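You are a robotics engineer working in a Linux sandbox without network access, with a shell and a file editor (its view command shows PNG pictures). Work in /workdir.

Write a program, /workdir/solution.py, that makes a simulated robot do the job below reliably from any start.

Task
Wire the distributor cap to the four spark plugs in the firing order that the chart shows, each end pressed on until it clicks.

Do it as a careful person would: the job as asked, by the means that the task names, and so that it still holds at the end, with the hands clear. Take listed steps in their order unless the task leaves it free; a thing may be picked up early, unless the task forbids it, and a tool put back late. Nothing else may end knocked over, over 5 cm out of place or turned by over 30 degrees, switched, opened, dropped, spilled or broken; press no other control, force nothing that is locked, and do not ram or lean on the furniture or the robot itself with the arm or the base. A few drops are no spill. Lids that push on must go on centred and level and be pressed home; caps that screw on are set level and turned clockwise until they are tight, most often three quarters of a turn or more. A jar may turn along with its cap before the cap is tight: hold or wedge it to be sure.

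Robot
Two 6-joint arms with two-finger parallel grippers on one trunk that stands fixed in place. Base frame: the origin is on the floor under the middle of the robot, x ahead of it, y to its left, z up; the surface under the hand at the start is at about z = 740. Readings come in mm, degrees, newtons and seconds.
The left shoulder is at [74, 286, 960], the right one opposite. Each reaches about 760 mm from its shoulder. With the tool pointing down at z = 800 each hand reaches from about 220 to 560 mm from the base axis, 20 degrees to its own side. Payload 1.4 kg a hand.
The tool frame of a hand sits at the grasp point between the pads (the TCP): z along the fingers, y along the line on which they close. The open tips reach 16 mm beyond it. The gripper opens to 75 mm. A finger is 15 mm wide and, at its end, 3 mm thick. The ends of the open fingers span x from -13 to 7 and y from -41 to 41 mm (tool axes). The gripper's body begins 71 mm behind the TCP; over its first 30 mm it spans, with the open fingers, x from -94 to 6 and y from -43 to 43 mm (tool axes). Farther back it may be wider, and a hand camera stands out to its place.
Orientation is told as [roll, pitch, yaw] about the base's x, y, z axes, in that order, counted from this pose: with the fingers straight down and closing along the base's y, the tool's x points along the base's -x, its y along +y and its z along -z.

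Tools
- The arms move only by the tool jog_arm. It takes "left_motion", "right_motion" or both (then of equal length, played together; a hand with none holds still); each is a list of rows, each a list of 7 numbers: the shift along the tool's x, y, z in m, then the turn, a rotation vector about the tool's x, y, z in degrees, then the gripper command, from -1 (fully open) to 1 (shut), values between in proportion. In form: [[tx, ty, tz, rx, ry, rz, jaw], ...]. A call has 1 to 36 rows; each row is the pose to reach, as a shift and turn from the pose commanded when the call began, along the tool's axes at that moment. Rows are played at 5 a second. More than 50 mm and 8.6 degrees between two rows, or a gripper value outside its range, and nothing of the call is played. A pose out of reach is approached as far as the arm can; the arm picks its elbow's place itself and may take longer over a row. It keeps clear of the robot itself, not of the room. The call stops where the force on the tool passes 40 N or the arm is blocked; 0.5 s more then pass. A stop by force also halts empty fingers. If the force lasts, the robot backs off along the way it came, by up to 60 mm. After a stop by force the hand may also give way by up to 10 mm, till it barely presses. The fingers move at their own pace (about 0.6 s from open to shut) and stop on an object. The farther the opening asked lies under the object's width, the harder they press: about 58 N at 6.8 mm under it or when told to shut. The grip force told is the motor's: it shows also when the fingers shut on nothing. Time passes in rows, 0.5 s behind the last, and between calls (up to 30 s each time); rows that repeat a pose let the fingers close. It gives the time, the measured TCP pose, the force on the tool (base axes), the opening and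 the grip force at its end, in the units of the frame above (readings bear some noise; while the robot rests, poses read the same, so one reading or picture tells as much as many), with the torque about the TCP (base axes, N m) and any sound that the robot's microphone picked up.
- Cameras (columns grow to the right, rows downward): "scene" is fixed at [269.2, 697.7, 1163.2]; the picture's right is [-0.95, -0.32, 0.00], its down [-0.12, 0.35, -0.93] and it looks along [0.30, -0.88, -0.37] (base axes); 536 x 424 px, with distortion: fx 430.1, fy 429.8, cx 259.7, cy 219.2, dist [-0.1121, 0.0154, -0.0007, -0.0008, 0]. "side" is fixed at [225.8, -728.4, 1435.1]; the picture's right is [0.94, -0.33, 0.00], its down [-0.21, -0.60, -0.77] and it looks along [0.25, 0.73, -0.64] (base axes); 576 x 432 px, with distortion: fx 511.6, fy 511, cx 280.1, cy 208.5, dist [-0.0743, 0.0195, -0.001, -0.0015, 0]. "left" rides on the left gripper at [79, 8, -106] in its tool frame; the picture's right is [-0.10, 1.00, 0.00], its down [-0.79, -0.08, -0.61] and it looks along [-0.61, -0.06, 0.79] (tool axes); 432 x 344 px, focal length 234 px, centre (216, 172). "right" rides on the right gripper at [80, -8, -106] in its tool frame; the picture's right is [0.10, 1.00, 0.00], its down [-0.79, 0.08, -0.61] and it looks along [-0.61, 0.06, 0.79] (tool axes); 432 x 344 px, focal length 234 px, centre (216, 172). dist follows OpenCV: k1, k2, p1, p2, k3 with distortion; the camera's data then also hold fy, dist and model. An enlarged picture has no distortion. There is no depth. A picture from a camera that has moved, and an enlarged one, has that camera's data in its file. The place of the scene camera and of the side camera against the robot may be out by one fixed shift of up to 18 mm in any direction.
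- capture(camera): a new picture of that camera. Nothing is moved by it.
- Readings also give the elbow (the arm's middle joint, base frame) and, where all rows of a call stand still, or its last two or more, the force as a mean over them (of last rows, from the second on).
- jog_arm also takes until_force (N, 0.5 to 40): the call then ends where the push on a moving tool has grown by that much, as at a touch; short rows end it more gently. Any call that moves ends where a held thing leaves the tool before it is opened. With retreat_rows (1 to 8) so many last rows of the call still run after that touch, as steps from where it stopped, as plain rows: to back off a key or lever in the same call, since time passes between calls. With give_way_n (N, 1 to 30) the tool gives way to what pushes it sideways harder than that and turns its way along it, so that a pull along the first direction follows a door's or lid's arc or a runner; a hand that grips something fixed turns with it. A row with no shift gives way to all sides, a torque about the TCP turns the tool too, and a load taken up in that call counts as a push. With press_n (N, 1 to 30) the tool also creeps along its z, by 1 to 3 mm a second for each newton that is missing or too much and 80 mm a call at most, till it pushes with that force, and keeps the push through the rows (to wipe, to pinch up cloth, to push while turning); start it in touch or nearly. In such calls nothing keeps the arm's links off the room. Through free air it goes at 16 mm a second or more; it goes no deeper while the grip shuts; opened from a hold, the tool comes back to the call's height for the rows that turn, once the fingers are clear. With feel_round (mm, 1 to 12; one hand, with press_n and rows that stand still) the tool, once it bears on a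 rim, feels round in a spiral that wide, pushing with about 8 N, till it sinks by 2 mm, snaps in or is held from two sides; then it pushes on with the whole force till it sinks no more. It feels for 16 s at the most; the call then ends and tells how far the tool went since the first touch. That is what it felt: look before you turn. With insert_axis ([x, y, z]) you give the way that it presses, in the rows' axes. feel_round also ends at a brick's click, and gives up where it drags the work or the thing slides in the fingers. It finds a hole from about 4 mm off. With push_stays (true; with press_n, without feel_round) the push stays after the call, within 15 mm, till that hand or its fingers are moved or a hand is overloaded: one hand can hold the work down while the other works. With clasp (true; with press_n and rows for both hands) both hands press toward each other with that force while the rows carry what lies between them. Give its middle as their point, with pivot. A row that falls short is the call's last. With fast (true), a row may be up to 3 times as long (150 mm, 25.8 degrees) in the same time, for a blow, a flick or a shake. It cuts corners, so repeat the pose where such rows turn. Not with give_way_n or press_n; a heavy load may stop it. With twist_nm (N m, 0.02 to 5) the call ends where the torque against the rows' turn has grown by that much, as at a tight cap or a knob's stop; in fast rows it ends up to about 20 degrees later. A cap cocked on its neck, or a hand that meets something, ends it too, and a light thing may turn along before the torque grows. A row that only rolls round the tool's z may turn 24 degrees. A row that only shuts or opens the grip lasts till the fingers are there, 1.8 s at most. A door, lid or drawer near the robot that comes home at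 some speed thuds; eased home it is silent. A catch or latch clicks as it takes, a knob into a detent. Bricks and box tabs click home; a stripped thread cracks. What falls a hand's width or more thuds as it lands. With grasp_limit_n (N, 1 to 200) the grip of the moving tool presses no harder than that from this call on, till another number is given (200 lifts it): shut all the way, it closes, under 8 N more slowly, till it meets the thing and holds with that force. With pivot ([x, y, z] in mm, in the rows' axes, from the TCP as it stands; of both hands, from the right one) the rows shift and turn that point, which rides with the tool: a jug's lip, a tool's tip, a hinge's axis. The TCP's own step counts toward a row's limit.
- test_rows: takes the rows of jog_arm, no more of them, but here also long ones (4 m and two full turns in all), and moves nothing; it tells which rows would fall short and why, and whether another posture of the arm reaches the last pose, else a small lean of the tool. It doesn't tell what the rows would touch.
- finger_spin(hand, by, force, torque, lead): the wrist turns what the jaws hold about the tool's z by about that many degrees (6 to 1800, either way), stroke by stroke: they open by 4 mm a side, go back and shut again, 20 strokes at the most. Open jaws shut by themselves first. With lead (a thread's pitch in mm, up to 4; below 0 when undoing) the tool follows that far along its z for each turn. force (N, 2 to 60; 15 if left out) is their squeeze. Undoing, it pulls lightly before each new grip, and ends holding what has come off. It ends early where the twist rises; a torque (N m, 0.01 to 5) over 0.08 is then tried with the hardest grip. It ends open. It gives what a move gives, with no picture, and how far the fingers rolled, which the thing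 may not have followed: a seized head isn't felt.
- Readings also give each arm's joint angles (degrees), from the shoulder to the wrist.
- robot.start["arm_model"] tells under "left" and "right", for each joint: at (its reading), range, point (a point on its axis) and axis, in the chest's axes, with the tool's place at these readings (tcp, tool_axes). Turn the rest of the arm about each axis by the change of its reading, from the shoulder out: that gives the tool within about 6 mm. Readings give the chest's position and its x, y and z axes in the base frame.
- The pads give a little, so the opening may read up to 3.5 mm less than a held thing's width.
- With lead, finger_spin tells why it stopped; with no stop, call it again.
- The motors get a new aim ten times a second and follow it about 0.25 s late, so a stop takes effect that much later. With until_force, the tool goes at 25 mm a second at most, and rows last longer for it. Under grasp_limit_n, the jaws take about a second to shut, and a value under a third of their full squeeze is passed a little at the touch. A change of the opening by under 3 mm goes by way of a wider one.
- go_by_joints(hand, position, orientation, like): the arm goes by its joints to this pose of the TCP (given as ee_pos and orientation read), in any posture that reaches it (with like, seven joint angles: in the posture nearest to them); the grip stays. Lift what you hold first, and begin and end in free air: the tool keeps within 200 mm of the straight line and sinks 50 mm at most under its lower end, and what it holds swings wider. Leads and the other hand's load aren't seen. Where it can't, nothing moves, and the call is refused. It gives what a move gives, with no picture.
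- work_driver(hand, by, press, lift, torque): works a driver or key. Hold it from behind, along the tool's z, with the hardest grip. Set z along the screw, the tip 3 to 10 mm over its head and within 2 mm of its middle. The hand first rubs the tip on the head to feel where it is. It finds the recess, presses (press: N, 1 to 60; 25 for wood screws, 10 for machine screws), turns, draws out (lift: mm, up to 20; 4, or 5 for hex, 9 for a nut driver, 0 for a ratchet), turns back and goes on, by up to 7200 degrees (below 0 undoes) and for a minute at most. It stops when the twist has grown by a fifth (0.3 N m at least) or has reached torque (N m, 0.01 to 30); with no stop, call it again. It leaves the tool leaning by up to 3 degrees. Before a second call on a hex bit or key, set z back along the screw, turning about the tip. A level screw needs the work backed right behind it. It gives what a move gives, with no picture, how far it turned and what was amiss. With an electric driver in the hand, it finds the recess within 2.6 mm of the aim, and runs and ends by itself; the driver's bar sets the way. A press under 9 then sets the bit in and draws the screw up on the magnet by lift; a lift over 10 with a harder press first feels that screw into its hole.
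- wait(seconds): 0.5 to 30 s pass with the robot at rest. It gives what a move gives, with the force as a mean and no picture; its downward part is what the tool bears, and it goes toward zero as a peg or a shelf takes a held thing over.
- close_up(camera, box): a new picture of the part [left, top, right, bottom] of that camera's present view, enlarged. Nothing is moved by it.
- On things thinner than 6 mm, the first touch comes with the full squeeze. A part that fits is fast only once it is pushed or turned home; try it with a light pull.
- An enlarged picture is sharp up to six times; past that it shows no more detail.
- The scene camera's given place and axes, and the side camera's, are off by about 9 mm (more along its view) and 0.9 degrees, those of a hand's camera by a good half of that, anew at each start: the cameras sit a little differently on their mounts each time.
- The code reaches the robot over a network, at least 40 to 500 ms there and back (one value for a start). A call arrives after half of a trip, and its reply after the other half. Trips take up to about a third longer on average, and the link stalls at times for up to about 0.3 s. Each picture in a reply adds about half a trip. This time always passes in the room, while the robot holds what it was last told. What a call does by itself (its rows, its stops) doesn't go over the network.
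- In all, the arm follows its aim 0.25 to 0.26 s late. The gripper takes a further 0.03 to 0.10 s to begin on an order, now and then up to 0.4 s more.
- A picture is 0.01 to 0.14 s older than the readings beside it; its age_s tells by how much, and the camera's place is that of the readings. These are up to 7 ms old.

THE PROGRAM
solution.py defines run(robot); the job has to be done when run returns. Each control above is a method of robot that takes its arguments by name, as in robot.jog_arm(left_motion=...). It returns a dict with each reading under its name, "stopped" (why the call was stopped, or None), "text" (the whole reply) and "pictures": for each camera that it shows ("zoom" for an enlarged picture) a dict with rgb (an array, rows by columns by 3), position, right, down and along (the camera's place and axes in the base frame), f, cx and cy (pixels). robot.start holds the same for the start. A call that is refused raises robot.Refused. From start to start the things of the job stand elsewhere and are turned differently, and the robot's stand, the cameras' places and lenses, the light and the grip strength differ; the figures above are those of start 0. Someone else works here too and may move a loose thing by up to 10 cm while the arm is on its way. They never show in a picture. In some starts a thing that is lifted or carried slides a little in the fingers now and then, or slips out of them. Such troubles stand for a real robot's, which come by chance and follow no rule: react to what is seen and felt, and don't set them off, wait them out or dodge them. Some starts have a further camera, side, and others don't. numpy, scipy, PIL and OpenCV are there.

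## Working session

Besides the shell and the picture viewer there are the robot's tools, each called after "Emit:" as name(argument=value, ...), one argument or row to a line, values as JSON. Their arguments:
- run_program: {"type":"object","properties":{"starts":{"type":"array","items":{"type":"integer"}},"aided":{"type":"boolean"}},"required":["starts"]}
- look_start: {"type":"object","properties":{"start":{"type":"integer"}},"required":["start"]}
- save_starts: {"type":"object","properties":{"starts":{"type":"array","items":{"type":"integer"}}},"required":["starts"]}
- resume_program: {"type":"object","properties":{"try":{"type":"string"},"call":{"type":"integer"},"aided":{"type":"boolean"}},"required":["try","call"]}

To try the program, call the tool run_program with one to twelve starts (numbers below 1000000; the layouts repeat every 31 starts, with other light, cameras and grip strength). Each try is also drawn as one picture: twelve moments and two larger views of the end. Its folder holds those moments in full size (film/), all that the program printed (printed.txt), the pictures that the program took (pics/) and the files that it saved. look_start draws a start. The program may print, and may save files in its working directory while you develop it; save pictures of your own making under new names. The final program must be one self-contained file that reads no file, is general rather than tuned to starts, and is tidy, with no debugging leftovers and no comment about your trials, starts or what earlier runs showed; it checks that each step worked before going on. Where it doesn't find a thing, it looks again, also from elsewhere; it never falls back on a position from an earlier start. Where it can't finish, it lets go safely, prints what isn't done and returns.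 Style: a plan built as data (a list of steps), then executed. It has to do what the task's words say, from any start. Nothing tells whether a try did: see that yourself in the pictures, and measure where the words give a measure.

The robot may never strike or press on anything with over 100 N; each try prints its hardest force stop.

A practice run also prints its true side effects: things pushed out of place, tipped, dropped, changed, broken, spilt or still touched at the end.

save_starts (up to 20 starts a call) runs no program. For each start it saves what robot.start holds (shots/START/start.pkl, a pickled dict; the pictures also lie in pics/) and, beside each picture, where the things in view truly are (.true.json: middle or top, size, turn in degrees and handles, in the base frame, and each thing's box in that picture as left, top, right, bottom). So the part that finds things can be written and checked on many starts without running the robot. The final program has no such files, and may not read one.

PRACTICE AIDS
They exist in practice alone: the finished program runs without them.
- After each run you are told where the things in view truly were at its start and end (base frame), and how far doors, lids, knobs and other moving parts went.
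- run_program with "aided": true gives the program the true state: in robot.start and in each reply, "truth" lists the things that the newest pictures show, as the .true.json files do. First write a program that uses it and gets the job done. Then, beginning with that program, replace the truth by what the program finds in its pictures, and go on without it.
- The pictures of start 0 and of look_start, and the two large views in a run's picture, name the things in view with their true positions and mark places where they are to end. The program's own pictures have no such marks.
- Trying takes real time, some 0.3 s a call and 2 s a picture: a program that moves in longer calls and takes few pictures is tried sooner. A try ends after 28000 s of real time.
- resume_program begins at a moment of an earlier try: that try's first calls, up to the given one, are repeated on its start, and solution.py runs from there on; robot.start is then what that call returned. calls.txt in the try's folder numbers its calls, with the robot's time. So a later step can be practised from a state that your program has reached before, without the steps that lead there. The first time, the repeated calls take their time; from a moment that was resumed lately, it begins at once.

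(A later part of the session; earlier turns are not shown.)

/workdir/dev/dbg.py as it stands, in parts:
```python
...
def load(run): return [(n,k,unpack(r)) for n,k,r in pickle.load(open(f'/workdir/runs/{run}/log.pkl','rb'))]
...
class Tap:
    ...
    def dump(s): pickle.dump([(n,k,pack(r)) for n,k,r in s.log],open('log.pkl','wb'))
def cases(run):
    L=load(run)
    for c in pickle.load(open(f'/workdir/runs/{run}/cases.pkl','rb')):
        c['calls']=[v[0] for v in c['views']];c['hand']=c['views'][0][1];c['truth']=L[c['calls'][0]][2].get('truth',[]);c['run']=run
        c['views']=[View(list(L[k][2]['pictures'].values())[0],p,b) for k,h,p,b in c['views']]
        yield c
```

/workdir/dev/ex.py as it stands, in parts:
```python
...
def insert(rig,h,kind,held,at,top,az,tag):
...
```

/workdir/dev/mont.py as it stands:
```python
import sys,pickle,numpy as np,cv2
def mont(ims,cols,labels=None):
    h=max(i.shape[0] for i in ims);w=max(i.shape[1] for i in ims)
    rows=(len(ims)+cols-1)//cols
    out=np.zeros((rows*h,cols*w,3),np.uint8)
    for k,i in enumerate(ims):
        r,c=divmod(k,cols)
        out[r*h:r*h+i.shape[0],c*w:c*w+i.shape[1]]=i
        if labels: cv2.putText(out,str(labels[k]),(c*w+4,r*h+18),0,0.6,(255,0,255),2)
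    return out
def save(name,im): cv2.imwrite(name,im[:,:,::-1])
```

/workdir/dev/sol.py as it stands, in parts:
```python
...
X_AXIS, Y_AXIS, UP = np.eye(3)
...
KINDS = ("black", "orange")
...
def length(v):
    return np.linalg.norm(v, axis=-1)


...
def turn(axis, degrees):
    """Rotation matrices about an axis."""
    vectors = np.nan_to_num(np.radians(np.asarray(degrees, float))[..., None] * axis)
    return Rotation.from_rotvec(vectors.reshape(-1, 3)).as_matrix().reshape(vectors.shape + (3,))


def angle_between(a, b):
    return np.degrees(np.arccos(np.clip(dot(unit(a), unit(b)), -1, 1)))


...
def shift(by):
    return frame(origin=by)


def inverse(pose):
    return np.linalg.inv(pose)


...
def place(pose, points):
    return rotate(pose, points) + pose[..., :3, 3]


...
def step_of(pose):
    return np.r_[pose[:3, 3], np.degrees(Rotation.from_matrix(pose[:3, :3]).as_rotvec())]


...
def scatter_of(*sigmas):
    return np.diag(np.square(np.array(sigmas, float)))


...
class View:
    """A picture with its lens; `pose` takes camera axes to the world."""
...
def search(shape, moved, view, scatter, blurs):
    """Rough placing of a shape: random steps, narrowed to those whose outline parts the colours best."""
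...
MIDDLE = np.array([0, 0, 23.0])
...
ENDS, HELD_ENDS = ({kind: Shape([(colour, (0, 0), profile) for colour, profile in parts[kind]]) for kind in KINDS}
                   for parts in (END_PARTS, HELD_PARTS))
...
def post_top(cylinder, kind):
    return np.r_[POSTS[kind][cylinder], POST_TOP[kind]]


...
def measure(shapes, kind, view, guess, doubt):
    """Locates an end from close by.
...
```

```bash
cd /workdir && export OMP_NUM_THREADS=1 && cat > /tmp/a.py <<'EOF'
import pickle,numpy as np
np.set_printoptions(linewidth=200,precision=1,suppress=True)
rows=pickle.load(open('/tmp/rows.pkl','rb'));rows=rows[(abs(rows[:,4])<10)&(abs(rows[:,5])<4)&(abs(rows[:,6]+1.3)<3)]
for k in(0,1):
  for c in(1,3,4,2,None):
    for n in((0,1) if c else range(4)):
        r=rows[(rows[:,2]==k)&(rows[:,3]==n)&((rows[:,1]==c)|(c is None))]
        if len(r):print(k,c,n,len(r),'mean',r[:,4:11].mean(0),'sd',r[:,4:11].std(0),'corr',np.corrcoef(r[:,4],r[:,8])[0,1].round(2),'slope',np.polyfit(r[:,8],r[:,4],1).round(2))
r=rows[(rows[:,2]==0)&(rows[:,3]==1)];print(r[np.argsort(-abs(r[:,4]-np.median(r[:,4])))[:16]])
r=rows[(rows[:,2]==1)&(rows[:,3]==1)];print(r[np.argsort(-abs(r[:,4]-np.median(r[:,4])))[:16]])
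EOF
python3 /tmp/a.py
```

```text
0 1 0 34 mean [-0.1  0.7 -1.4 -0.8 -0.1 -0.1  1.2] sd [1.3 0.4 0.6 1.  0.9 1.2 0.6] corr 0.42 slope [0.6 0. ]
0 1 1 35 mean [ 1.   0.5 -1.3 -0.9  0.1 -0.4  1.1] sd [1.2 0.7 0.4 1.  0.8 0.9 1.2] corr -0.0 slope [-0.  1.]
0 3 0 18 mean [ 1.6  0.1 -0.9 -0.5  0.  -0.1  1. ] sd [2.9 0.9 0.6 0.6 0.6 1.1 0.8] corr 0.15 slope [0.7 1.6]
0 3 1 32 mean [ 0.4 -0.5 -1.4  0.4 -0.5  0.7  0.6] sd [1.8 0.6 0.6 1.7 0.7 1.  0.7] corr 0.34 slope [0.9 0.8]
0 4 0 23 mean [-0.7 -0.1 -1.1 -0.4 -0.3  0.4  1. ] sd [1.5 0.4 0.6 1.2 0.8 1.1 0.7] corr 0.29 slope [ 0.6 -0.6]
0 4 1 31 mean [-0.3 -0.3 -1.3 -0.4 -0.3  0.3  0.7] sd [1.5 0.4 0.6 1.2 0.9 1.  0.8] corr 0.33 slope [ 0.6 -0.1]
0 2 0 19 mean [ 1.1  0.7 -1.6 -0.5 -0.4  0.2  0.9] sd [1.1 0.3 0.5 0.9 0.6 0.9 0.4] corr 0.68 slope [1.1 1.5]
0 2 1 29 mean [ 0.7  0.5 -1.7 -0.2 -0.7  0.9  0.8] sd [1.4 0.4 0.5 1.1 0.9 1.6 0.7] corr 0.73 slope [1.1 1.5]
0 None 0 94 mean [ 0.3  0.4 -1.3 -0.6 -0.2  0.1  1.1] sd [1.9 0.6 0.6 1.  0.8 1.1 0.6] corr 0.3 slope [0.7 0.5]
0 None 1 127 mean [ 0.5  0.  -1.4 -0.3 -0.3  0.3  0.8] sd [1.6 0.7 0.5 1.4 0.9 1.3 0.9] corr 0.34 slope [0.6 0.7]
0 None 2 30 mean [ 1.1  0.1 -1.4 -0.4 -0.7  0.8  1.3] sd [2.6 0.9 0.7 1.4 1.3 2.  1.1] corr 0.56 slope [1.1 1.9]
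0 None 3 15 mean [ 2.1 -0.1 -1.3 -1.  -0.4  0.5  1.7] sd [3.2 0.6 0.7 1.2 1.4 2.  1.5] corr 0.58 slope [1.4 2.7]
1 1 0 36 mean [ 1.4 -0.5 -1.1  0.   0.7  1.   2.6] sd [2.1 0.8 0.6 1.  1.7 1.9 2. ] corr 0.22 slope [0.3 1.2]
1 1 1 36 mean [ 1.5 -0.4 -1.2 -0.3  1.1  0.5  1.9] sd [2.3 0.8 0.5 1.  2.  2.6 0.9] corr 0.43 slope [0.5 0.9]
1 3 0 34 mean [-0.1  0.3 -0.9 -0.1 -0.3  1.   2.4] sd [0.8 0.4 0.5 0.8 0.7 2.1 1.9] corr 0.06 slope [ 0.1 -0.1]
1 3 1 34 mean [-0.4  0.2 -1.2 -0.1 -0.4  1.4  1.5] sd [0.8 0.4 0.3 0.8 0.7 2.5 1.1] corr -0.19 slope [-0.2 -0.5]
1 4 0 33 mean [-0.6  0.3 -0.9  0.3 -1.1  1.2  1.9] sd [0.9 0.4 0.4 1.5 1.2 2.3 2.3] corr 0.42 slope [ 0.3 -0.2]
1 4 1 31 mean [-1.1  0.4 -1.1  0.3 -1.1  1.9  1.2] sd [1.2 0.3 0.4 1.6 1.4 2.3 1.5] corr 0.48 slope [ 0.4 -0.6]
1 2 0 13 mean [ 0.5 -0.6 -1.1 -0.1 -0.2  0.3  1.5] sd [1.4 1.1 0.3 1.1 1.5 1.4 0.8] corr 0.67 slope [0.6 0.6]
1 2 1 27 mean [ 0.2 -0.2 -1.1 -0.4 -0.1  0.7  1.7] sd [1.3 0.4 0.4 1.  1.3 2.4 1.7] corr 0.54 slope [0.5 0.3]
1 None 0 116 mean [ 0.3 -0.1 -1.   0.  -0.2  1.   2.2] sd [1.6 0.8 0.5 1.1 1.5 2.  2. ] corr 0.45 slope [0.5 0.4]
1 None 1 128 mean [ 0.1 -0.  -1.1 -0.1 -0.1  1.1  1.6] sd [1.8 0.6 0.4 1.2 1.7 2.5 1.3] corr 0.56 slope [0.6 0.1]
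1 None 2 27 mean [ 1.5 -0.3 -1.2 -0.5  0.7  1.   2.2] sd [2.8 1.  0.6 1.5 2.6 2.9 1.2] corr 0.63 slope [0.7 1. ]
1 None 3 14 mean [ 2.6  0.1 -1.3 -0.6  1.3  1.1  2.1] sd [3.9 0.6 0.6 1.8 3.9 3.3 1.3] corr 0.67 slope [0.7 1.7]
[[47.   1.   0.   1.   7.2 -3.3  0.1 -1.2  0.  -1.   3.   0.7 74.   5.5]
 [30.   3.   0.   1.   7.   0.5  0.1 -1.1 -0.1  0.   2.   0.7 73.   7.5]
 [30.   3.   0.   1.   5.7  1.5 -0.9 -0.8 -0.5  0.   2.   0.7 74.   7.5]
 [47.   2.   0.   1.   5.   0.  -2.3 -1.   0.2  0.   2.   0.7 74.   6.1]
 [23.   4.   0.   1.  -2.9 -0.6 -2.3  1.1 -2.7  2.   2.   0.6 74.   7.1]
 [58.   4.   0.   1.  -2.8 -0.4 -2.   1.6 -2.6  2.   2.   0.6 75.   6.4]
 [47.   4.   0.   1.  -2.6 -0.2 -2.  -0.6  0.6 -1.   0.   0.7 69.   5.4]
 [54.   4.   0.   1.  -2.2 -0.7 -1.6  1.4 -1.2 -1.   1.   0.7 74.   6.8]
 [79.   2.   0.   1.  -2.1 -0.2 -1.4  1.1 -2.   4.   0.   0.7 62.   5. ]
 [55.   2.   0.   1.  -2.1  0.8 -3.   1.3 -2.5  2.   1.   0.7 84.   5.4]
 [12.   4.   0.   1.  -2.1 -0.4 -2.3 -1.  -1.   1.   2.   0.7 76.   8.1]
 [ 6.   4.   0.   1.  -2.  -1.2 -1.5  1.5 -1.6  2.   1.   0.6 73.   5.9]
 [43.   3.   0.   1.  -1.9  0.1 -2.7 -1.4 -0.1  0.   2.   0.8 73.   6.7]
 [12.   3.   0.   1.  -1.9 -0.6 -1.3 -1.1 -1.2  2.   2.   0.7 62.   6.1]
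 [85.   4.   0.   1.  -1.5 -0.5 -1.8 -1.4  1.  -2.   1.   0.7 78.   6.6]
 [44.   4.   0.   1.  -1.4 -0.7 -1.5 -3.2  0.1 -1.   0.   0.7 80.   6.9]]
[[30.   1.   1.   1.   7.5  0.4 -1.8 -0.7  0.9  2.   1.   0.8 70.   3.2]
 [30.   1.   1.   1.   6.3  0.8 -1.2  0.6 -0.3 -2.   1.   0.6 71.   2.8]
 [53.   1.   1.   1.   6.3  1.1 -2.3 -1.1 -0.3  1.   2.   0.8 62.   5.7]
 [22.   4.   1.   1.  -6.3  0.  -2.3  3.2 -5.7  2.   0.   0.6 68.   6.7]
 [58.   1.   1.   1.   4.5 -1.  -0.9 -0.3  8.7 -2.   1.   0.8 70.  27.1]
 [23.   1.   1.   1.   4.   0.  -1.6 -1.5  3.8  1.   1.   0.7 62.   7.4]
 [22.   1.   1.   1.   3.9 -1.1 -0.4 -3.3  4.4 -3.   1.   0.7 62.   5.6]
 [22.   2.   1.   1.   3.6 -0.4 -1.1 -3.   3.   3.   2.   0.8 62.   4.9]
 [ 1.   1.   1.   1.   3.3 -0.3 -1.2 -2.3  1.4  2.   2.   0.7 70.  28.8]
 [10.   2.   1.   1.   3.3  0.1 -1.1 -1.6  2.5 -2.   2.   0.8 78.   6.9]
 [ 6.   1.   1.   1.   3.2 -3.7 -0.8  1.5  1.9 -6.   1.   0.5 68.   4.2]
 [78.   1.   1.   1.   3.1 -1.  -1.8 -0.9  0.4 -3.   1.   0.7 69.   5.2]
 [91.   1.   1.   1.   3.  -1.2 -0.8  0.1  1.6  6.   4.   0.9 71.   5.2]
 [ 1.   2.   1.   1.   2.6  0.1 -1.  -0.6  0.6 -2.   1.   0.6 71.   7. ]
 [28.   1.   1.   1.   2.4 -0.7 -1.  -0.8  5.   5.   2.   0.6 62.   7. ]
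 [91.   2.   1.   1.   2.4 -0.1 -0.7 -1.5 -0.3 -4.   2.   0.6 62.   6.3]]
```

```bash
cd /workdir && export OMP_NUM_THREADS=1 && cat > dev/t40.py <<'EOF'
import sys;sys.path.insert(0,'/workdir/dev')
from dbg import *
import glob,re
B=pickle.load(open('dev/boards.pkl','rb'))
def nums(s):return np.array([float(x) for x in re.findall(r'-?\d+\.?\d*',s)])
out=[]
for run in sorted(sum([glob.glob(f'runs/{p}') for p in sys.argv[1:]],[])):
    s=int(run.split('start')[1]);b=B[s%31];bx=min((451.5,501.5,551.5),key=lambda x:abs(x-b[0]));by=-65 if b[1]>-110 else -165
    L=pickle.load(open(run+'/log.pkl','rb'));C={}
    for c in pickle.load(open(run+'/cases.pkl','rb')):
        if c['who']=='line_up':C.setdefault(c['views'][0][0],[]).append(c)
    anchor={};cnt={}
    for l in open(run+'/notes.txt'):
        m=re.search(r"== (\w+) \((\d), '(\w+)'\)",l)
        if m:cur=int(m[2]),m[3]
        m=re.search(r'shut \w+ (\w+) middle',l)
        if m:anchor[m[1]]=None;cnt[m[1]]=0
        m=re.search(r'\[(\d+)\]   held (\[.*?\]) slant (\d+) tip (\[.*?\]) true \((\[.*?\]), (\d+)\) bearing (-?\d+)',l)
        if m and int(m[1]) in C:
            c,k=cur;cs=C[int(m[1])];T=cs[0]['tool']
            if anchor[k] is None:anchor[k]=inverse(T)@cs[0]['guess']
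            R=turn(UP,float(m[7]));F=cs[-1]['found'];est=nums(m[4])+23*F[:3,2]@R;true=(nums(m[5])-[bx,by,740]-post_top(c,k))@R
            v=cs[0]['views'][0];err=est-true
            if cnt[k]<4 and abs(err[0])<12 and abs(err[1])<4 and abs(err[2]+1.3)<3.5:
                out.append(dict(s=s,c=c,k=k,n=cnt[k],call=v[0],pic=list(L[v[0]][2]['pictures'].values())[0],pose=v[2],bal=v[3],tool=T,anchor=anchor[k],guess=inverse(T)@cs[0]['guess'],found=F,R=R,err=err,tilt=float(m[6])))
            cnt[k]+=1
pickle.dump(out,open('dev/cache/held.pkl','wb'));print(len(out))
EOF
python3 dev/t40.py '023_*' '024_*' '025_*' && cat > dev/t41.py <<'EOF'
import sys;sys.path.insert(0,'/workdir/dev')
from dbg import *
D=[d for d in pickle.load(open('dev/cache/held.pkl','rb')) if d['s'] not in(30,47,53) and d['n']>0]
for d in D:d['view']=View({**d['pic'],'rgb':cv2.imdecode(d['pic']['rgb'],1)},d['pose'],d['bal'])
def ev(name,f):
    res=[]
    for d in D:
        E=f(d);res.append([d['k']=='orange',d['n'],*(d['err']+(place(E,MIDDLE)-place(d['found'],MIDDLE))@d['R']),angle_between(E[:3,2],UP)-d['tilt']])
    r=np.array(res);o=name.ljust(14)
    for k in(0,1):
        for sel in(r[:,1]==1,r[:,1]>1):
            x=r[(r[:,0]==k)&sel];o+=f' | {KINDS[k][0]} n{len(x)} x {x[:,2].mean():.1f}±{x[:,2].std():.2f} max {abs(x[:,2]).max():.1f} z±{x[:,4].std():.2f} t±{x[:,5].std():.1f}'
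    print(o,flush=True);return r
if __name__=='__main__':
  ev('as run',lambda d:d['found']);ev('anchor only',lambda d:d['tool']@d['anchor'])
  for sc in((4,.8,3,2.5,7),(2,.8,3,2.5,5),(1.2,.8,3,2.5,4)):
    ev(str(sc),lambda d:measure(HELD_ENDS,d['k'],d['view'],d['tool']@d['anchor'],scatter_of(*sc,.01))[0])
EOF
time python3 dev/t41.py
```

```text
553
as run         | b n119 x 0.3±1.17 max 2.9 z±0.51 t±1.0 | b n35 x 0.3±1.63 max 3.1 z±0.55 t±1.3 | o n118 x -0.1±1.55 max 6.3 z±0.37 t±1.2 | o n30 x 1.3±3.06 max 9.7 z±0.62 t±2.0
anchor only    | b n119 x 0.6±1.16 max 3.4 z±1.26 t±0.8 | b n35 x 0.9±1.32 max 3.9 z±0.77 t±0.8 | o n118 x -0.1±1.32 max 5.1 z±1.08 t±1.6 | o n30 x -0.2±1.71 max 4.3 z±1.31 t±1.9
(4, 0.8, 3, 2.5, 7) | b n119 x 0.2±1.21 max 3.4 z±0.57 t±1.0 | b n35 x 0.5±1.43 max 3.3 z±0.48 t±1.4 | o n118 x -0.0±1.34 max 4.7 z±0.39 t±1.3 | o n30 x 0.8±1.68 max 5.0 z±0.61 t±1.8
(2, 0.8, 3, 2.5, 5) | b n119 x 0.5±1.04 max 3.0 z±0.46 t±0.7 | b n35 x 0.8±1.20 max 3.6 z±0.42 t±1.0 | o n118 x -0.1±1.16 max 3.0 z±0.38 t±1.3 | o n30 x 0.3±1.44 max 2.6 z±0.61 t±1.4
(1.2, 0.8, 3, 2.5, 4) | b n119 x 0.6±1.05 max 3.2 z±0.46 t±0.7 | b n35 x 0.8±1.20 max 3.8 z±0.44 t±0.9 | o n118 x -0.0±1.32 max 4.9 z±0.41 t±1.4 | o n30 x 0.1±1.69 max 3.8 z±0.64 t±1.6
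real	3m14.316s
user	2m59.375s
sys	0m9.157s
```

```bash
cd /workdir && export OMP_NUM_THREADS=1 && cat > dev/t42.py <<'EOF'
import sys;sys.path.insert(0,'/workdir/dev')
from dbg import *
D=[d for d in pickle.load(open('dev/cache/held.pkl','rb')) if d['s'] not in(30,47,53)]
R=[]
for d in D:
    v=View({**d['pic'],'rgb':cv2.imdecode(d['pic']['rgb'],1)},d['pose'],d['bal'])
    a=measure(HELD_ENDS,d['k'],v,d['tool']@d['anchor'],scatter_of(2,.8,3,2.5,5,.01));b=measure(HELD_ENDS,d['k'],v,d['tool']@d['guess'],scatter_of(4,.8,4,2.5,9,.01))
    e=lambda E:np.r_[(d['err']+(place(E,MIDDLE)-place(d['found'],MIDDLE))@d['R'])[[0,2]],angle_between(E[:3,2],UP)-d['tilt']]
    R.append([d['s'],d['call'],d['k']=='orange',d['n'],100*a[1],100*b[1],*e(a[0]),*e(b[0]),*step_of(inverse(a[0]@shift(MIDDLE))@b[0]@shift(MIDDLE))[[0,2,4]]])
R=np.array(R,float);pickle.dump(R,open('/tmp/R.pkl','wb'))
print(R[np.argsort(R[:,4]-R[:,5])[:25]]);print(R[np.argsort(-length(R[:,12:]*[1,1,.5]))[:20]])
EOF
time python3 dev/t42.py
```

```text
[[ 79.   54.    1.    0.   62.5  81.2   2.4  -0.8   0.6  -0.8  -1.3  -1.1  -3.2  -0.6  -1.6]
 [ 48.  245.    1.    1.   74.7  91.2   0.2  -0.9  -0.4  -1.2  -0.9  -0.3  -1.4  -0.    0.3]
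 [ 58.  109.    1.    2.   55.8  72.2  -2.4  -1.3   0.9   4.3  -1.3  -2.7   6.6   0.5  -4. ]
 [ 12.   61.    1.    1.   63.1  79.4   2.3  -0.9  -2.2  -2.   -1.1  -1.2  -4.3  -0.2   0.9]
 [  6.  161.    1.    1.   59.   75.3  -1.   -1.9   2.6  -0.2  -1.2  -2.2   0.8   0.5   5.3]
 [ 70.  287.    1.    2.   61.7  77.5   0.   -1.1  -0.9   3.   -0.8  -1.8   2.9   0.3  -1.2]
 [ 58.  102.    1.    1.   61.8  77.3  -0.9  -1.2   0.7   4.5  -1.    2.4   5.4   0.3  -3.2]
 [ 18.   61.    1.    1.   59.   72.3   3.   -1.4  -0.3   3.1  -1.6   4.5   0.1  -0.1  -8. ]
 [ 23.   70.    1.    2.   58.1  70.9   2.   -1.6   0.2   4.   -1.1   5.6   2.    0.6  -9.7]
 [ 58.  288.    0.    3.   48.6  60.7   0.7  -0.8  -0.3  -3.1  -2.9  -1.8  -3.9  -1.9   3.8]
 [ 18.   54.    1.    0.   71.8  83.8   1.9  -1.7  -0.9   1.3  -1.6  -1.4  -0.6   0.1  -1.3]
 [  1.  201.    0.    0.   70.1  81.8  -0.6  -1.3  -0.7   0.6  -1.1   2.2   1.1   0.2  -3.4]
 [ 11.  250.    0.    1.   52.9  64.6   1.2  -1.7   0.9  -1.   -2.1   3.6  -2.2  -0.4   3. ]
 [ 79.   65.    1.    2.   62.4  73.4   2.1  -0.9   1.7   0.5  -0.7   1.8  -1.6   0.   -7.5]
 [ 10.  235.    1.    1.   68.8  79.1   1.4  -1.5  -1.3   3.3  -1.1  -0.1   1.9   0.4  -2.1]
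 [ 42.  226.    0.    2.   50.2  60.4   3.6  -1.2   0.1  -0.3  -2.2  -2.6  -4.   -0.8   5.5]
 [  6.  208.    1.    0.   74.1  83.9  -0.2  -1.4  -7.3   0.1  -0.8  -2.5   0.3   0.6   4.9]
 [ 79.   61.    1.    1.   71.9  81.7   2.3  -0.9  -0.3  -2.4  -1.4   0.9  -4.6  -0.4   2.5]
 [  1.  267.    0.    2.   54.4  63.6   2.3  -1.3  -0.   -0.5  -2.   -3.7  -2.8  -0.5   4.3]
 [ 54.  186.    1.    2.   72.5  80.8  -0.2  -0.9  -0.3  -1.3  -0.9  -0.2  -1.1  -0.   -0. ]
 [ 58.   59.    1.    0.   59.1  67.3  -2.8  -1.4   0.2   0.9  -1.4  -1.2   3.6   0.3  -1.5]
 [ 54.  172.    1.    1.   74.6  82.7   0.3  -1.   -0.4  -0.6  -1.   -0.4  -0.9  -0.   -0. ]
 [ 42.  223.    0.    1.   51.8  59.4   3.   -1.7  -0.1  -0.1  -2.3   4.6  -3.   -0.6   5.5]
 [  6.  215.    1.    1.   68.8  76.3  -1.4  -2.5  -0.2  -0.4  -1.4  -2.9   1.1   1.    6.8]
 [  1.  207.    0.    1.   73.2  80.7  -0.9  -1.1  -1.7   0.4  -0.9   1.6   1.3   0.2  -3.6]]
[[ 22.   72.    1.    3.   74.5  48.9  -1.4  -2.8  -0.2  10.5  -2.9   9.3  11.9   0.9   9.7]
 [ 58.  109.    1.    2.   55.8  72.2  -2.4  -1.3   0.9   4.3  -1.3  -2.7   6.6   0.5  -4. ]
 [ 58.  114.    1.    3.   58.   64.7  -2.   -0.7   0.7   4.   -0.8  -1.8   6.    0.3  -4.8]
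 [ 22.  276.    1.    3.   70.8  60.8  -1.   -0.7   0.4  -6.8  -1.6  -0.5  -5.8  -0.9  -1.5]
 [ 22.   68.    1.    2.   73.   78.1  -0.6  -1.6  -0.6   4.6  -1.4  -2.2   5.2   0.5  -5.2]
 [ 58.  102.    1.    1.   61.8  77.3  -0.9  -1.2   0.7   4.5  -1.    2.4   5.4   0.3  -3.2]
 [ 22.  267.    1.    1.   65.   56.2  -0.8  -1.7   0.5  -6.3  -2.3   2.4  -5.6  -0.6   1.5]
 [ 22.  271.    1.    2.   69.6  60.3  -0.7  -1.1   0.3  -6.   -1.8  -1.6  -5.3  -0.6   1.6]
 [ 23.   70.    1.    2.   58.1  70.9   2.   -1.6   0.2   4.   -1.1   5.6   2.    0.6  -9.7]
 [ 28.   54.    0.    0.   71.1  34.2  -0.7  -1.8  -0.6  -4.9  -3.5   5.3  -4.2  -1.7   4.6]
 [ 22.   64.    1.    1.   70.5  75.1  -0.7  -0.9  -0.6   4.1  -0.4   2.6   4.8   0.5  -3.5]
 [ 42.  226.    0.    2.   50.2  60.4   3.6  -1.2   0.1  -0.3  -2.2  -2.6  -4.   -0.8   5.5]
 [ 79.   61.    1.    1.   71.9  81.7   2.3  -0.9  -0.3  -2.4  -1.4   0.9  -4.6  -0.4   2.5]
 [ 58.  288.    0.    3.   48.6  60.7   0.7  -0.8  -0.3  -3.1  -2.9  -1.8  -3.9  -1.9   3.8]
 [ 12.   61.    1.    1.   63.1  79.4   2.3  -0.9  -2.2  -2.   -1.1  -1.2  -4.3  -0.2   0.9]
 [ 29.  164.    1.    0.   55.   56.1   1.4   0.2   0.9  -2.8  -0.3   0.2  -4.3  -0.4   0.8]
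 [ 42.  223.    0.    1.   51.8  59.4   3.   -1.7  -0.1  -0.1  -2.3   4.6  -3.   -0.6   5.5]
 [ 79.   65.    1.    2.   62.4  73.4   2.1  -0.9   1.7   0.5  -0.7   1.8  -1.6   0.   -7.5]
 [ 18.   61.    1.    1.   59.   72.3   3.   -1.4  -0.3   3.1  -1.6   4.5   0.1  -0.1  -8. ]
 [  1.   69.    0.    3.   61.   57.4   1.1  -1.4  -0.9  -1.6  -2.   -1.4  -2.8  -0.5   5.7]]
real	3m25.069s
user	3m17.145s
sys	0m3.843s
```

```bash
cd /workdir && export OMP_NUM_THREADS=1 && cat > dev/t43.py <<'EOF'
import sys;sys.path.insert(0,'/workdir/dev')
from dbg import *
import glob,re
def nums(s):return np.array([float(x) for x in re.findall(r'-?\d+\.?\d*',s)])
rows=[]
for run in sorted(sum([glob.glob(f'runs/{p}') for p in sys.argv[1:]],[])):
    s=int(run.split('start')[1]);held={};P=None;cur=None
    for l in open(run+'/notes.txt'):
        m=re.search(r"== (\w+) \((\d)?,? ?'?(\w+)?'?\)",l)
        if m:
            if P:rows.append(P);P=None
            cur=m[1],m[2],m[3]
            if m[1]=='press':
                mid,sl=held[m[3]];h=23+mid[0]*np.sin(np.radians(sl))+mid[2]*np.cos(np.radians(sl))
                P=[s,int(m[2]),m[3]=='orange',h,sl,mid[0],mid[2],np.nan,0,0,np.nan]
        m=re.search(r'held (\[.*?\]) slant (\d+)',l)
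        if m:held[cur[2]]=nums(m[1]),float(m[2])
        if P:
            m=re.search(r'\]   tip (\[.*\])',l)
            if m and P[8]==0:P[7]=nums(m[1])[2]
            if '  force ' in l:P[8]+=1
            if 'snap' in l:P[9]=1
            m=re.search(r'SEATED \w+ (\[.*\])',l)
            if m:P[10]=nums(m[1])[2]
r=np.array(rows,float);print('start cyl orange height slant x z entered pushes snap seated')
for k in(0,1):
    x=r[r[:,2]==k];print(KINDS[k],len(x),'pushes',np.bincount(x[:,8].astype(int)),'snap',x[:,9].sum())
    bad=x[(x[:,8]>1)|(x[:,9]==0)];print(bad[np.unique(bad[:,0]*10+bad[:,1],return_index=True)[1]])
    g=x[(x[:,8]==1)&(x[:,9]==1)];print('lowest');print(g[np.argsort(g[:,3])[:8]]);print('highest');print(g[np.argsort(-g[:,3])[:5]]);print('entered',np.percentile(g[:,7],[0,5,25,50,75,90,95,100]),'heights',np.percentile(g[:,3],[5,25,50,75,95]))
EOF
python3 dev/t43.py '02[0-5]_*'
```

```text
start cyl orange height slant x z entered pushes snap seated
black 264 pushes [  7 229   0   4  24] snap 234.0
[[  3.    2.    0.   23.   62.   -5.1   9.5   nan   0.    0.    nan]
 [  9.    3.    0.   22.1  74.    0.2  -3.9  -2.9   3.    0.    nan]
 [ 11.    2.    0.   21.8  61.   -5.9   8.2   nan   0.    0.    nan]
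 [ 11.    3.    0.   18.8  73.   -4.4  -0.1  -6.1   3.    1.  -12.1]
 [ 12.    4.    0.   21.6  77.   -1.1  -1.4  -2.7   3.    1.  -12.4]
 [ 42.    3.    0.   17.8  72.   -5.9   1.2  -4.7   4.    1.  -12.7]
 [ 44.    4.    0.   16.9  79.   -5.4  -4.3  -8.1   3.    1.  -12.4]
 [ 53.    3.    0.   21.7  73.   -0.6  -2.4 -11.5   4.    0.    nan]
 [ 54.    3.    0.   23.6  74.    1.1  -1.7  -5.    4.    1.  -13.2]
 [ 58.    4.    0.   25.5  79.    3.9  -6.8  -3.3   4.    0.    nan]
 [ 78.    1.    0.   17.5  71.   -7.9   6.   -4.5   4.    0.    nan]]
lowest
[[  9.    4.    0.   16.4  69.   -6.8  -0.7  -5.1   1.    1.  -12.5]
 [ 43.    1.    0.   17.1  73.   -6.   -0.4  -4.7   1.    1.  -12.6]
 [ 61.    3.    0.   17.9  73.   -6.1   2.4  -5.2   1.    1.  -12.4]
 [  7.    4.    0.   17.9  72.   -4.7  -1.9  -4.5   1.    1.  -11.8]
 [  9.    1.    0.   18.3  73.   -3.7  -4.1  -4.3   1.    1.  -11. ]
 [ 10.    1.    0.   18.7  73.   -5.2   2.3  -5.    1.    1.  -12.6]
 [ 59.    2.    0.   18.7  73.   -4.7   0.7  -5.5   1.    1.  -12.9]
 [ 13.    3.    0.   19.   78.   -4.4   1.3  -4.8   1.    1.  -12.5]]
highest
[[ 39.    3.    0.   32.9  75.    9.8   1.5  -6.9   1.    1.  -12.5]
 [  8.    3.    0.   27.5  74.    5.1  -1.3  -5.    1.    1.  -12.7]
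 [ 53.    1.    0.   27.5  78.    5.4  -3.9  -7.3   1.    1.  -13.2]
 [ 70.    3.    0.   26.9  78.    4.5  -2.4  -8.4   1.    1.  -13.9]
 [ 59.    4.    0.   26.6  78.    3.2   2.2  -5.5   1.    1.  -13. ]]
entered [-8.4 -7.4 -5.9 -5.2 -4.7 -4.4 -4.1 -3.2] heights [19.5 21.  22.1 23.2 25.1]
orange 241 pushes [  0 214   2  25] snap 219.0
[[  0.    1.    1.   22.2  58.   -6.3   8.6  -6.3   2.    1.  -21. ]
 [  0.    2.    1.   22.7  67.    0.6  -2.2  -7.8   3.    0.    nan]
 [  1.    2.    1.   22.6  68.   -0.5   0.1  -9.4   3.    0.  -26. ]
 [  3.    2.    1.   21.4  67.   -1.6  -0.4  -9.6   3.    0.    nan]
 [  6.    2.    1.   25.4  77.   -0.6  13.1  -8.6   3.    1.  -22.1]
 [ 11.    2.    1.   19.4  62.   -3.8  -0.5  -5.6   3.    0.    nan]
 [ 42.    2.    1.   17.   71.   -5.5  -2.6 -10.1   3.    1.  -19.3]]
lowest
[[ 70.    2.    1.   17.7  71.   -9.3  10.8  -8.2   1.    1.  -19.9]
 [ 22.    1.    1.   18.1  76.   -4.8  -0.9  -8.9   1.    1.  -19.3]
 [ 12.    4.    1.   18.5  73.   -4.1  -1.9  -9.7   1.    1.  -19.8]
 [  7.    2.    1.   19.   67.   -3.2  -2.7  -7.3   1.    1.  -18.4]
 [ 60.    1.    1.   19.2  66.   -3.5  -1.5  -9.1   1.    1.  -20.2]
 [ 77.    2.    1.   19.5  69.   -3.1  -1.8 -10.4   1.    1.  -19.8]
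 [ 59.    4.    1.   19.7  70.   -6.2   7.4  -8.    1.    1.  -20.7]
 [ 17.    3.    1.   19.9  75.   -4.5   4.7  -5.9   1.    1.  -18.9]]
highest
[[ 58.    1.    1.   28.9  67.   -3.1  22.3  -5.7   1.    1.  -20.8]
 [ 25.    1.    1.   27.   68.   -1.7  15.   -8.9   1.    1.  -20.8]
 [ 43.    1.    1.   26.7  64.   -1.7  11.9  -6.    1.    1.  -19.4]
 [ 12.    2.    1.   26.5  68.    4.3  -1.3 -10.6   1.    1.  -19.9]
 [ 46.    3.    1.   26.3  78.    1.9   7.   -7.8   1.    1.  -19.7]]
entered [-12.2 -10.6  -9.5  -7.9  -6.8  -6.2  -5.7  -3.9] heights [20.2 21.7 22.6 23.7 25.5]
```

```bash
cd /workdir && grep -n "==\|TROUBLE\|!!\|held\|chose\|SEATED\|width\|shut\|minim\|locate look\|found\|expect" runs/025_start84/notes.txt | cut -c1-210 | sed -n 1,175p
```

```text
1:[0] == find_the_board () t 0.0
12:[19] == pick_up (1,) t 25.9
21:[25]   chose left orange [-206.9  149.     8.6] heading 30 cost 0.0
24:[29]   locate look_closely 0.98 step [-1.8 -0.8  0.1  0.1 -0.4 -0. ] at [301.6  84.3 751.5] axis [0.87, 0.5, 0.01]
25:[33]   shut left orange middle in tool [-4.1  1.6  6.5]
26:[34]   width 16.6 slant 62
27:[36] == share (1,) t 49.9
28:[36]   minimise [-194.  257.  259.   51.  -64.  131.   74.] cost 4.24 -> 0.09 0.8s
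29:[36]   minimise [-194.  257.  259.   51.  -64.  131.   74.] cost 4.24 -> 0.09 0.8s
30:[37]   minimise [ 0.  0. -1. -3. -1.  1. -1. -3. -1. -1.  0.  0.] cost 0.95 -> 0.01 1.5s
31:[39]   expect [378.5 158.3 913.5] [0.27, -0.33, 0.91] true [('b', [372.0, 158.0, 918.0], 27), ('o', [309.0, 192.0, 1004.0], 52)]
35:[41]   found [378.9 158.4 915.5] [0.26, -0.35, 0.9]
36:[41]   minimise [-194.  258.  259.   51.  -64.  130.   74.] cost 0.1 -> 0.09 0.6s
37:[43]   locate look_closely 0.97 step [-0.7  2.6  2.  -0.4  0.3  0. ] at [381.1 159.8 917.6] axis [0.27, -0.35, 0.9]
38:[45]   locate look_closely 0.97 step [-0.9  0.2  0.6  1.4  0.7  0. ] at [380.9 160.4 918.5] axis [0.26, -0.37, 0.89]
39:[47]   locate look_closely 0.89 step [-0.8 -1.2 -0.4 -0.1  0.2  0. ] at [379.4 160.4 918.5] axis [0.26, -0.37, 0.89]
40:[47]   shut right black middle in tool [-1.9  1.1 -2.8]
41:[48]   width 15.5 slant 74
42:[48] == carry (1,) t 72.9
43:[52] == line_up (1, 'black') t 80.9
46:[54]   held [-2.   0.1 -3.2] slant 74 tip [ 5.4  2.6 26.9] true ([479.0, -82.0, 922.0], 1) bearing 68
47:[54] == line_up (1, 'orange') t 80.9
50:[56]   held [-3.8  0.1  6.1] slant 63 tip [ 2.7 -1.5 26.7] true ([368.0, 11.0, 871.0], 1) bearing -28
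51:[56] == enter (1, 'black') t 80.9
54:[59]   held [-2.   0.1 -3.1] slant 74 tip [1.7 0.1 4.7] true ([479.0, -88.0, 900.0], 1) bearing 68
57:[60] == enter (1, 'orange') t 88.7
60:[63]   held [-3.9  0.4  6.3] slant 63 tip [-2.7  1.2  5.7] true ([366.0, 14.0, 850.0], 1) bearing -28
63:[64] == press (1, 'black') t 94.2
67:[65]   !! None | heard snap | w 16.6 15.5
68:[66]   SEATED black [  0.4   0.  -12.6]
69:[66] == press (1, 'orange') t 97.7
73:[67]   !! stopped in row 6 (left hand): the arm was blocked; the commanded pose is now the measured one | heard snap | w 16.6 15.5
74:[68]   SEATED orange [ -1.4   0.4 -20. ]
75:[68] == let_go (1,) t 101.1
76:[73] == pick_up (3,) t 108.7
85:[79]   chose right orange [-233.   -82.     6.5] heading -7 cost 18.1
88:[81] TROUBLE pick_up (3,) jog_arm was refused: row 21 steps farther than a row can; nothing moved
89:[81] == recover () t 121.8
90:[82] == pick_up (3,) t 124.3
99:[88]   chose right orange [-185.3 -303.3    7.8] heading 18 cost 0.0
102:[92]   locate look_closely 0.97 step [-1.2  0.6  1.2  0.1 -0.9 -0. ] at [ 316.5 -363.6  750.8] axis [0.95, 0.31, 0.02]
103:[94]   shut right orange middle in tool [-3.7  2.9  6.4]
104:[95]   width 16.6 slant 62
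105:[97] == share (3,) t 145.0
106:[97]   minimise [-197.   77.  277.   47.   33.  -95.   73.] cost 23015.43 -> 0.09 0.7s
107:[97]   minimise [-197.   77.  277.   47.   33.  -95.   73.] cost 23015.43 -> 0.09 0.7s
108:[97]   minimise [ 12.  -8. -13.  -7.  -3.  -1.] cost 54.32 -> 0.12 1.0s
109:[100]   expect [332.3  81.7 935.1] [0.28, 0.3, 0.91] true [('b', [332.0, 78.0, 932.0], 27), ('o', [306.0, 14.0, 1013.0], 49)]
115:[102]   found [330.9  79.9 926.3] [0.29, 0.32, 0.9]
116:[102]   minimise [-199.   79.  275.   47.   33.  -97.   73.] cost 0.11 -> 0.09 0.5s
117:[104]   locate look_closely 0.82 step [-5.2 -8.   0.5  0.3  0.7  0. ] at [333.7  71.2 929.2] axis [0.3, 0.33, 0.89]
118:[106]   locate look_closely 0.88 step [ 1.2  2.3  1.4 -0.2 -0.   0. ] at [333.3  74.1 929.9] axis [0.3, 0.33, 0.89]
119:[108]   locate look_closely 0.89 step [ 0.2  1.   0.1  0.3  0.  -0. ] at [332.7  74.9 929.9] axis [0.31, 0.33, 0.89]
120:[108]   shut left black middle in tool [-2.7  1.3 -0.9]
121:[109]   width 15.5 slant 73
122:[109] == carry (3,) t 167.4
123:[109]   minimise [-3. -5. -3.  0.  4.  1. -3. -2. -3. -3. -1. -1.] cost 8.8 -> 0.03 1.3s
124:[113] == line_up (3, 'black') t 176.5
127:[115]   held [-2.4 -0.  -1.6] slant 76 tip [-1.2  4.8 28.6] true ([482.0, -39.0, 924.0], 2) bearing -72
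128:[115] == line_up (3, 'orange') t 176.5
131:[117]   held [-4.1 -0.2  6. ] slant 61 tip [ 3.9 -2.8 29. ] true ([371.0, -90.0, 873.0], 2) bearing 50
132:[117] == enter (3, 'black') t 176.5
135:[121]   held [-2.1 -0.1 -1.9] slant 76 tip [-1.3 -1.8  6.1] true ([477.0, -42.0, 901.0], 0) bearing -72
138:[122] == enter (3, 'orange') t 185.1
141:[125]   held [-4.2 -0.2  6.1] slant 61 tip [-0.3 -2.1  6. ] true ([368.0, -93.0, 850.0], 2) bearing 50
144:[126] == press (3, 'black') t 190.5
148:[127]   !! stopped in row 6 (left hand): the arm was blocked (hand on something outside); the commanded pose is now the measured one | heard snap | w 15.5 16.6
149:[128]   SEATED black [  0.2  -0.5 -12.7]
150:[128] == press (3, 'orange') t 193.9
154:[129]   !! None | heard snap | w 15.5 16.6
155:[130]   SEATED orange [  1.7  -0.9 -18.9]
156:[130] == let_go (3,) t 197.4
157:[135] == pick_up (4,) t 204.8
158:[135]   minimise [-2. -3. -1. -0.  0. -0.  1. -2.  2.  2.  1. -1.] cost 1.59 -> 0.01 1.2s
167:[141]   chose right orange [-232.9  -82.7    7.5] heading -7 cost 18.9
170:[143] TROUBLE pick_up (4,) jog_arm was refused: row 21 steps farther than a row can; nothing moved
171:[143] == recover () t 217.5
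172:[144] == pick_up (4,) t 220.0
181:[150]   chose right orange [-232.8  -82.5    7.2] heading -7 cost 20.8
182:[150]   minimise [-3.  1.  6.  2.  1. -1.  1.  1.  2. -2.  2.  1.] cost 2.26 -> 0.02 1.2s
185:[155]   locate look_closely 0.98 step [-1.9  0.7  0.9  0.2 -1.  -0. ] at [ 275.5 -141.7  752. ] axis [0.99, -0.1, -0.0]
186:[158]   shut right orange middle in tool [-7.6  0.7  5.8]
187:[159]   width 16.2 slant 90
188:[161] == share (4,) t 246.1
189:[161]   minimise [-158. -205.  334.   47.   59.  -98.   73.] cost 24380.62 -> 0.37 0.7s
190:[161]   minimise [-158. -205.  334.   47.   59.  -98.   73.] cost 24380.62 -> 0.37 0.7s
191:[161]   minimise [ 0.  1. -1. -2.  1.  1.] cost 0.31 -> 0.0 1.0s
192:[163]   minimise [  0.  -4.   2.  -2.   1.   5.   2. -10.  -5.  -4.   1.  -2.] cost 16.68 -> 0.06 1.3s
193:[165]   expect [ 333.7 -209.9  984.3] [0.12, 0.38, 0.92] true [('b', [352.0, -256.0, 1037.0], 46), ('o', [343.0, -274.0, 1074.0], 50)]
199:[167]   found [ 359.1 -260.1 1041.1] [0.33, 0.54, 0.78]
200:[167]   minimise [-174. -205.  326.   60.   53. -116.   75.] cost 37.15 -> 2.29 0.5s
201:[169]   expect [ 346.6 -260.2 1012.1] [0.4, 0.54, 0.74] true [('b', [346.0, -250.0, 1020.0], 52), ('o', [327.0, -276.0, 1066.0], 62)]
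204:[171]   found [ 351.6 -251.6 1024.1] [0.44, 0.55, 0.71]
205:[171]   minimise [-192. -208.  311.   66.   57. -110.   76.] cost 5.51 -> 1.97 0.5s
206:[173]   expect [ 333.8 -251.1  998.8] [0.43, 0.59, 0.68] true [('b', [329.0, -246.0, 1000.0], 55), ('o', [310.0, -279.0, 1053.0], 69)]
213:[175]   found [ 325.6 -242.8 1001.3] [0.21, 0.82, 0.54]
214:[175]   minimise [-181. -225.  304.   66.   51. -105.   73.] cost 265.07 -> 1.03 0.5s
215:[177]   locate look_closely 0.87 step [-2.8 -6.  -1.1  5.7 -2.3  0. ] at [ 330.8 -246.7 1003.2] axis [0.3, 0.77, 0.57]
216:[179]   locate look_closely 0.83 step [ 0.9 -0.8  1.1  1.  -0.2  0. ] at [ 332.  -245.7 1003.1] axis [0.32, 0.76, 0.57]
217:[181]   locate look_closely 0.77 step [ 0.6  1.6 -1.   0.4 -0.3  0. ] at [ 330.3 -245.5 1002.1] axis [0.32, 0.75, 0.58]
218:[181]   shut left black middle in tool [ 3.   5.2 -2.6]
219:[182]   width 15.5 slant 74
220:[186]   minimise [-192.  302.  281.   52.  -45.   79.   68.] cost 244.16 -> 0.12 0.6s
221:[186]   minimise [-192.  302.  281.   52.  -45.   79.   68.] cost 244.16 -> 0.12 0.6s
222:[186]   minimise [ -3. -10.  -7.  -1.   0.   3.] cost 57.62 -> 0.05 0.8s
223:[187]   minimise [ -2.   1.  -0.  -4.   3.  -1.   8. -13.  -6.  -3.  -3.   1.] cost 18.35 -> 0.09 1.3s
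224:[189]   expect [336.1 161.3 922.6] [0.24, -0.38, 0.9] true [('b', [314.0, 239.0, 1024.0], 51)]
229:[191]   found [338.6 180.4 886. ] [0.48, -0.04, 0.88]
230:[191]   minimise [-192.  301.  281.   52.  -45.   83.   67.] cost 0.09 -> 0.07 0.5s
231:[193]   locate look_closely 1.0 step [ 6.5  5.7  2.9 -2.1 -2.4  0. ] at [346.1 185.6 885.4] axis [0.45, -0.0, 0.89]
232:[195]   locate look_closely 0.84 step [ -9.7  29.4 -16.4  -5.4  -5.   -0. ] at [330.2 215.1 875. ] axis [0.37, 0.09, 0.93]
233:[196]   !! short ('4', 'the arm would meet the other arm', '10.0') {'right_motion': 5}
234:[197]   locate look_closely 0.0 step [ 0.  0.  0. -0. -0.  0.] at [330.2 215.1 875. ] axis [0.37, 0.09, 0.93]
235:[198] TROUBLE share (4,) the orange end is not seen well from close by
236:[198] == recover () t 320.2
237:[199]   minimise [  4. -10.  -8.  -4.  -1.  -0.] cost 30.94 -> 0.06 0.8s
238:[201] == pick_up (4,) t 329.8
239:[201] == share (4,) t 329.8
240:[201]   minimise [-197.  245.  317.   40.  -77.  160.   69.] cost 1700.58 -> 0.42 0.7s
241:[201]   minimise [-197.  245.  317.   40.  -77.  160.   69.] cost 1700.58 -> 0.42 0.7s
242:[202]   minimise [ -0.  -2.  -1.  -3.   2.   4.   9. -17.  -2.  -6.  -5.   9.] cost 34.28 -> 0.16 1.4s
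243:[204]   expect [288.8 109.6 985.4] [-0.01, -0.4, 0.92] true [('b', [309.0, 181.0, 1064.0], 40), ('o', [294.0, 132.0, 932.0], 25)]
247:[206]   found [297.1 135.5 933.5] [0.41, -0.11, 0.91]
248:[206]   minimise [-216.  238.  301.   41.  -85.  157.   71.] cost 58.08 -> 0.51 0.5s
249:[208]   expect [270.9 132.4 912. ] [0.39, -0.15, 0.91] true [('b', [288.0, 174.0, 1044.0], 41), ('o', [266.0, 128.0, 910.0], 25)]
253:[210]   found [271.2 131.7 913.2] [0.4, -0.16, 0.9]
254:[210]   minimise [-219.  235.  296.   42.  -86.  159.   71.] cost 0.3 -> 0.23 0.5s
255:[212]   locate look_closely 0.0 step [ 0. -0.  0.  0.  0.  0.] at [271.2 131.7 913.2] axis [0.4, -0.16, 0.9]
256:[213] TROUBLE share (4,) the orange end is not seen well from close by
257:[213] == recover () t 350.2
258:[214]   minimise [  8. -10.   1.   5.  -3.  -0.] cost 8.05 -> 0.06 0.9s
259:[216] == pick_up (4,) t 358.3
260:[216] == share (4,) t 358.3
261:[216]   minimise [-195.  324.  294.   52.  -56.   99.   71.] cost 325.72 -> 0.07 0.7s
262:[216]   minimise [-195.  324.  294.   52.  -56.   99.   71.] cost 325.72 -> 0.07 0.7s
263:[217]   minimise [ -3.   0.   0.   1.   4.  -1.   2. -16. -10.  -8.  -1.   1.] cost 38.55 -> 0.12 1.2s
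264:[218]   !! short ('24', "the arm would meet the robot's body", '4.0') {'left_motion': 25, 'right_motion': 25}
265:[219]   expect [343.8 179.3 913. ] [0.23, -0.44, 0.87] true [('b', [310.0, 260.0, 1037.0], 52)]
270:[221]   found [341.6 230.9 888.1] [0.2, 0.11, 0.97]
271:[221]   minimise [-194.  324.  292.   55.  -58.  106.   73.] cost 3.18 -> 0.32 0.5s
272:[223]   locate look_closely 0.99 step [ 4.4 -1.7  4.6  0.7 -3.   0. ] at [347.1 231.8 891.6] axis [0.16, 0.07, 0.98]
273:[223]   locate look_closely 0.96 step [-1.1 -0.5 -0.1  0.   0.  -0. ] at [347.3 232.1 891.5] axis [0.2, 0.12, 0.97]
274:[225]   locate look_closely 0.96 step [-0.  -2.1  0.7  0.7 -1.4 -0. ] at [348.4 230.3 892.2] axis [0.19, 0.1, 0.98]
275:[226]   !! short ('1', 'the arm would meet the other arm', '5.0') {'right_motion': 4}
276:[226] TROUBLE share (4,) the arm would meet the other arm
277:[226] == recover () t 379.3
278:[227]   minimise [ 13. -11.   4.   8.  -4.   2.] cost 35.78 -> 0.11 0.9s
279:[229] == pick_up (4,) t 386.8
280:[229] == share (4,) t 386.8
281:[229]   minimise [-231.  155.  300.   48.  -36.   97.   72.] cost 1329.28 -> 0.19 0.7s
282:[229]   minimise [-231.  155.  300.   48.  -36.   97.   72.] cost 1329.28 -> 0.19 0.6s
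283:[232]   expect [291.8  37.3 973.1] [0.24, -0.28, 0.93] true [('b', [272.0, 90.0, 1043.0], 48), ('o', [264.0, 36.0, 927.0], 36)]
287:[234]   found [268.1  36.6 928. ] [0.59, -0.04, 0.81]
288:[234]   minimise [-243.  152.  294.   47.  -40.   94.   71.] cost 8.96 -> 0.32 0.6s
289:[236]   locate look_closely 0.9 step [-15.8  22.3  -4.1   0.6  -1.6   0. ] at [254.5  59.9 934.1] axis [0.57, -0.05, 0.82]
290:[238]   locate look_closely 0.0 step [ 0.  0. -0. -0. -0.  0.] at [254.5  59.9 934.1] axis [0.57, -0.05, 0.82]
291:[239] TROUBLE share (4,) the orange end is not seen well from close by
292:[239] == recover () t 404.2
293:[242] == pick_up (4,) t 411.3
294:[242] == share (4,) t 411.3
295:[242]   minimise [-200.  309.  260.   67.  -29.   55.   70.] cost 10.33 -> 0.06 0.7s
296:[242]   minimise [-200.  309.  260.   67.  -29.   55.   70.] cost 10.33 -> 0.06 0.7s
297:[243]   minimise [  2.   3.   2.  -3.   3.   3.   8.  -9. -10.  -9.  -2.  -0.] cost 25.95 -> 0.1 1.3s
298:[245]   expect [351.1 178.2 869.3] [0.39, -0.32, 0.86] true [('b', [305.0, 248.0, 1000.0], 66)]
302:[247]   found [321.7 219.5 835.7] [0.59, 0.4, 0.7]
303:[247]   minimise [-209.  319.  244.   72.  -24.   86.   73.] cost 546.72 -> 3.92 0.6s
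304:[249]   expect [315.  226.7 816.7] [0.58, 0.44, 0.69] true [('b', [297.0, 254.0, 988.0], 70)]
310:[251]   found [304.8 221.5 821.7] [0.36, 0.27, 0.9]
311:[251]   minimise [-202.  319.  238.   73.  -15.   60.   73.] cost 2.62 -> 0.53 0.5s
312:[253]   locate look_closely 0.88 step [ 6.1 -1.8  4.4  3.7  1.8  0. ] at [311.8 224.4 822.9] axis [0.42, 0.23, 0.88]
313:[255]   locate look_closely 0.9 step [ 1.1  1.4  1.4  1.4  0.  -0. ] at [312.6 226.4 823.7] axis [0.43, 0.21, 0.88]
314:[257]   locate look_closely 0.91 step [-0.7 -0.9  0.3  0.2 -0.2 -0. ] at [312.6 225.4 824.3] axis [0.43, 0.21, 0.88]
315:[257]   shut right orange middle in tool [ 0.  -0.5 -1.6]
316:[258]   width 16.6 slant 73
317:[258] == carry (4,) t 440.5
```

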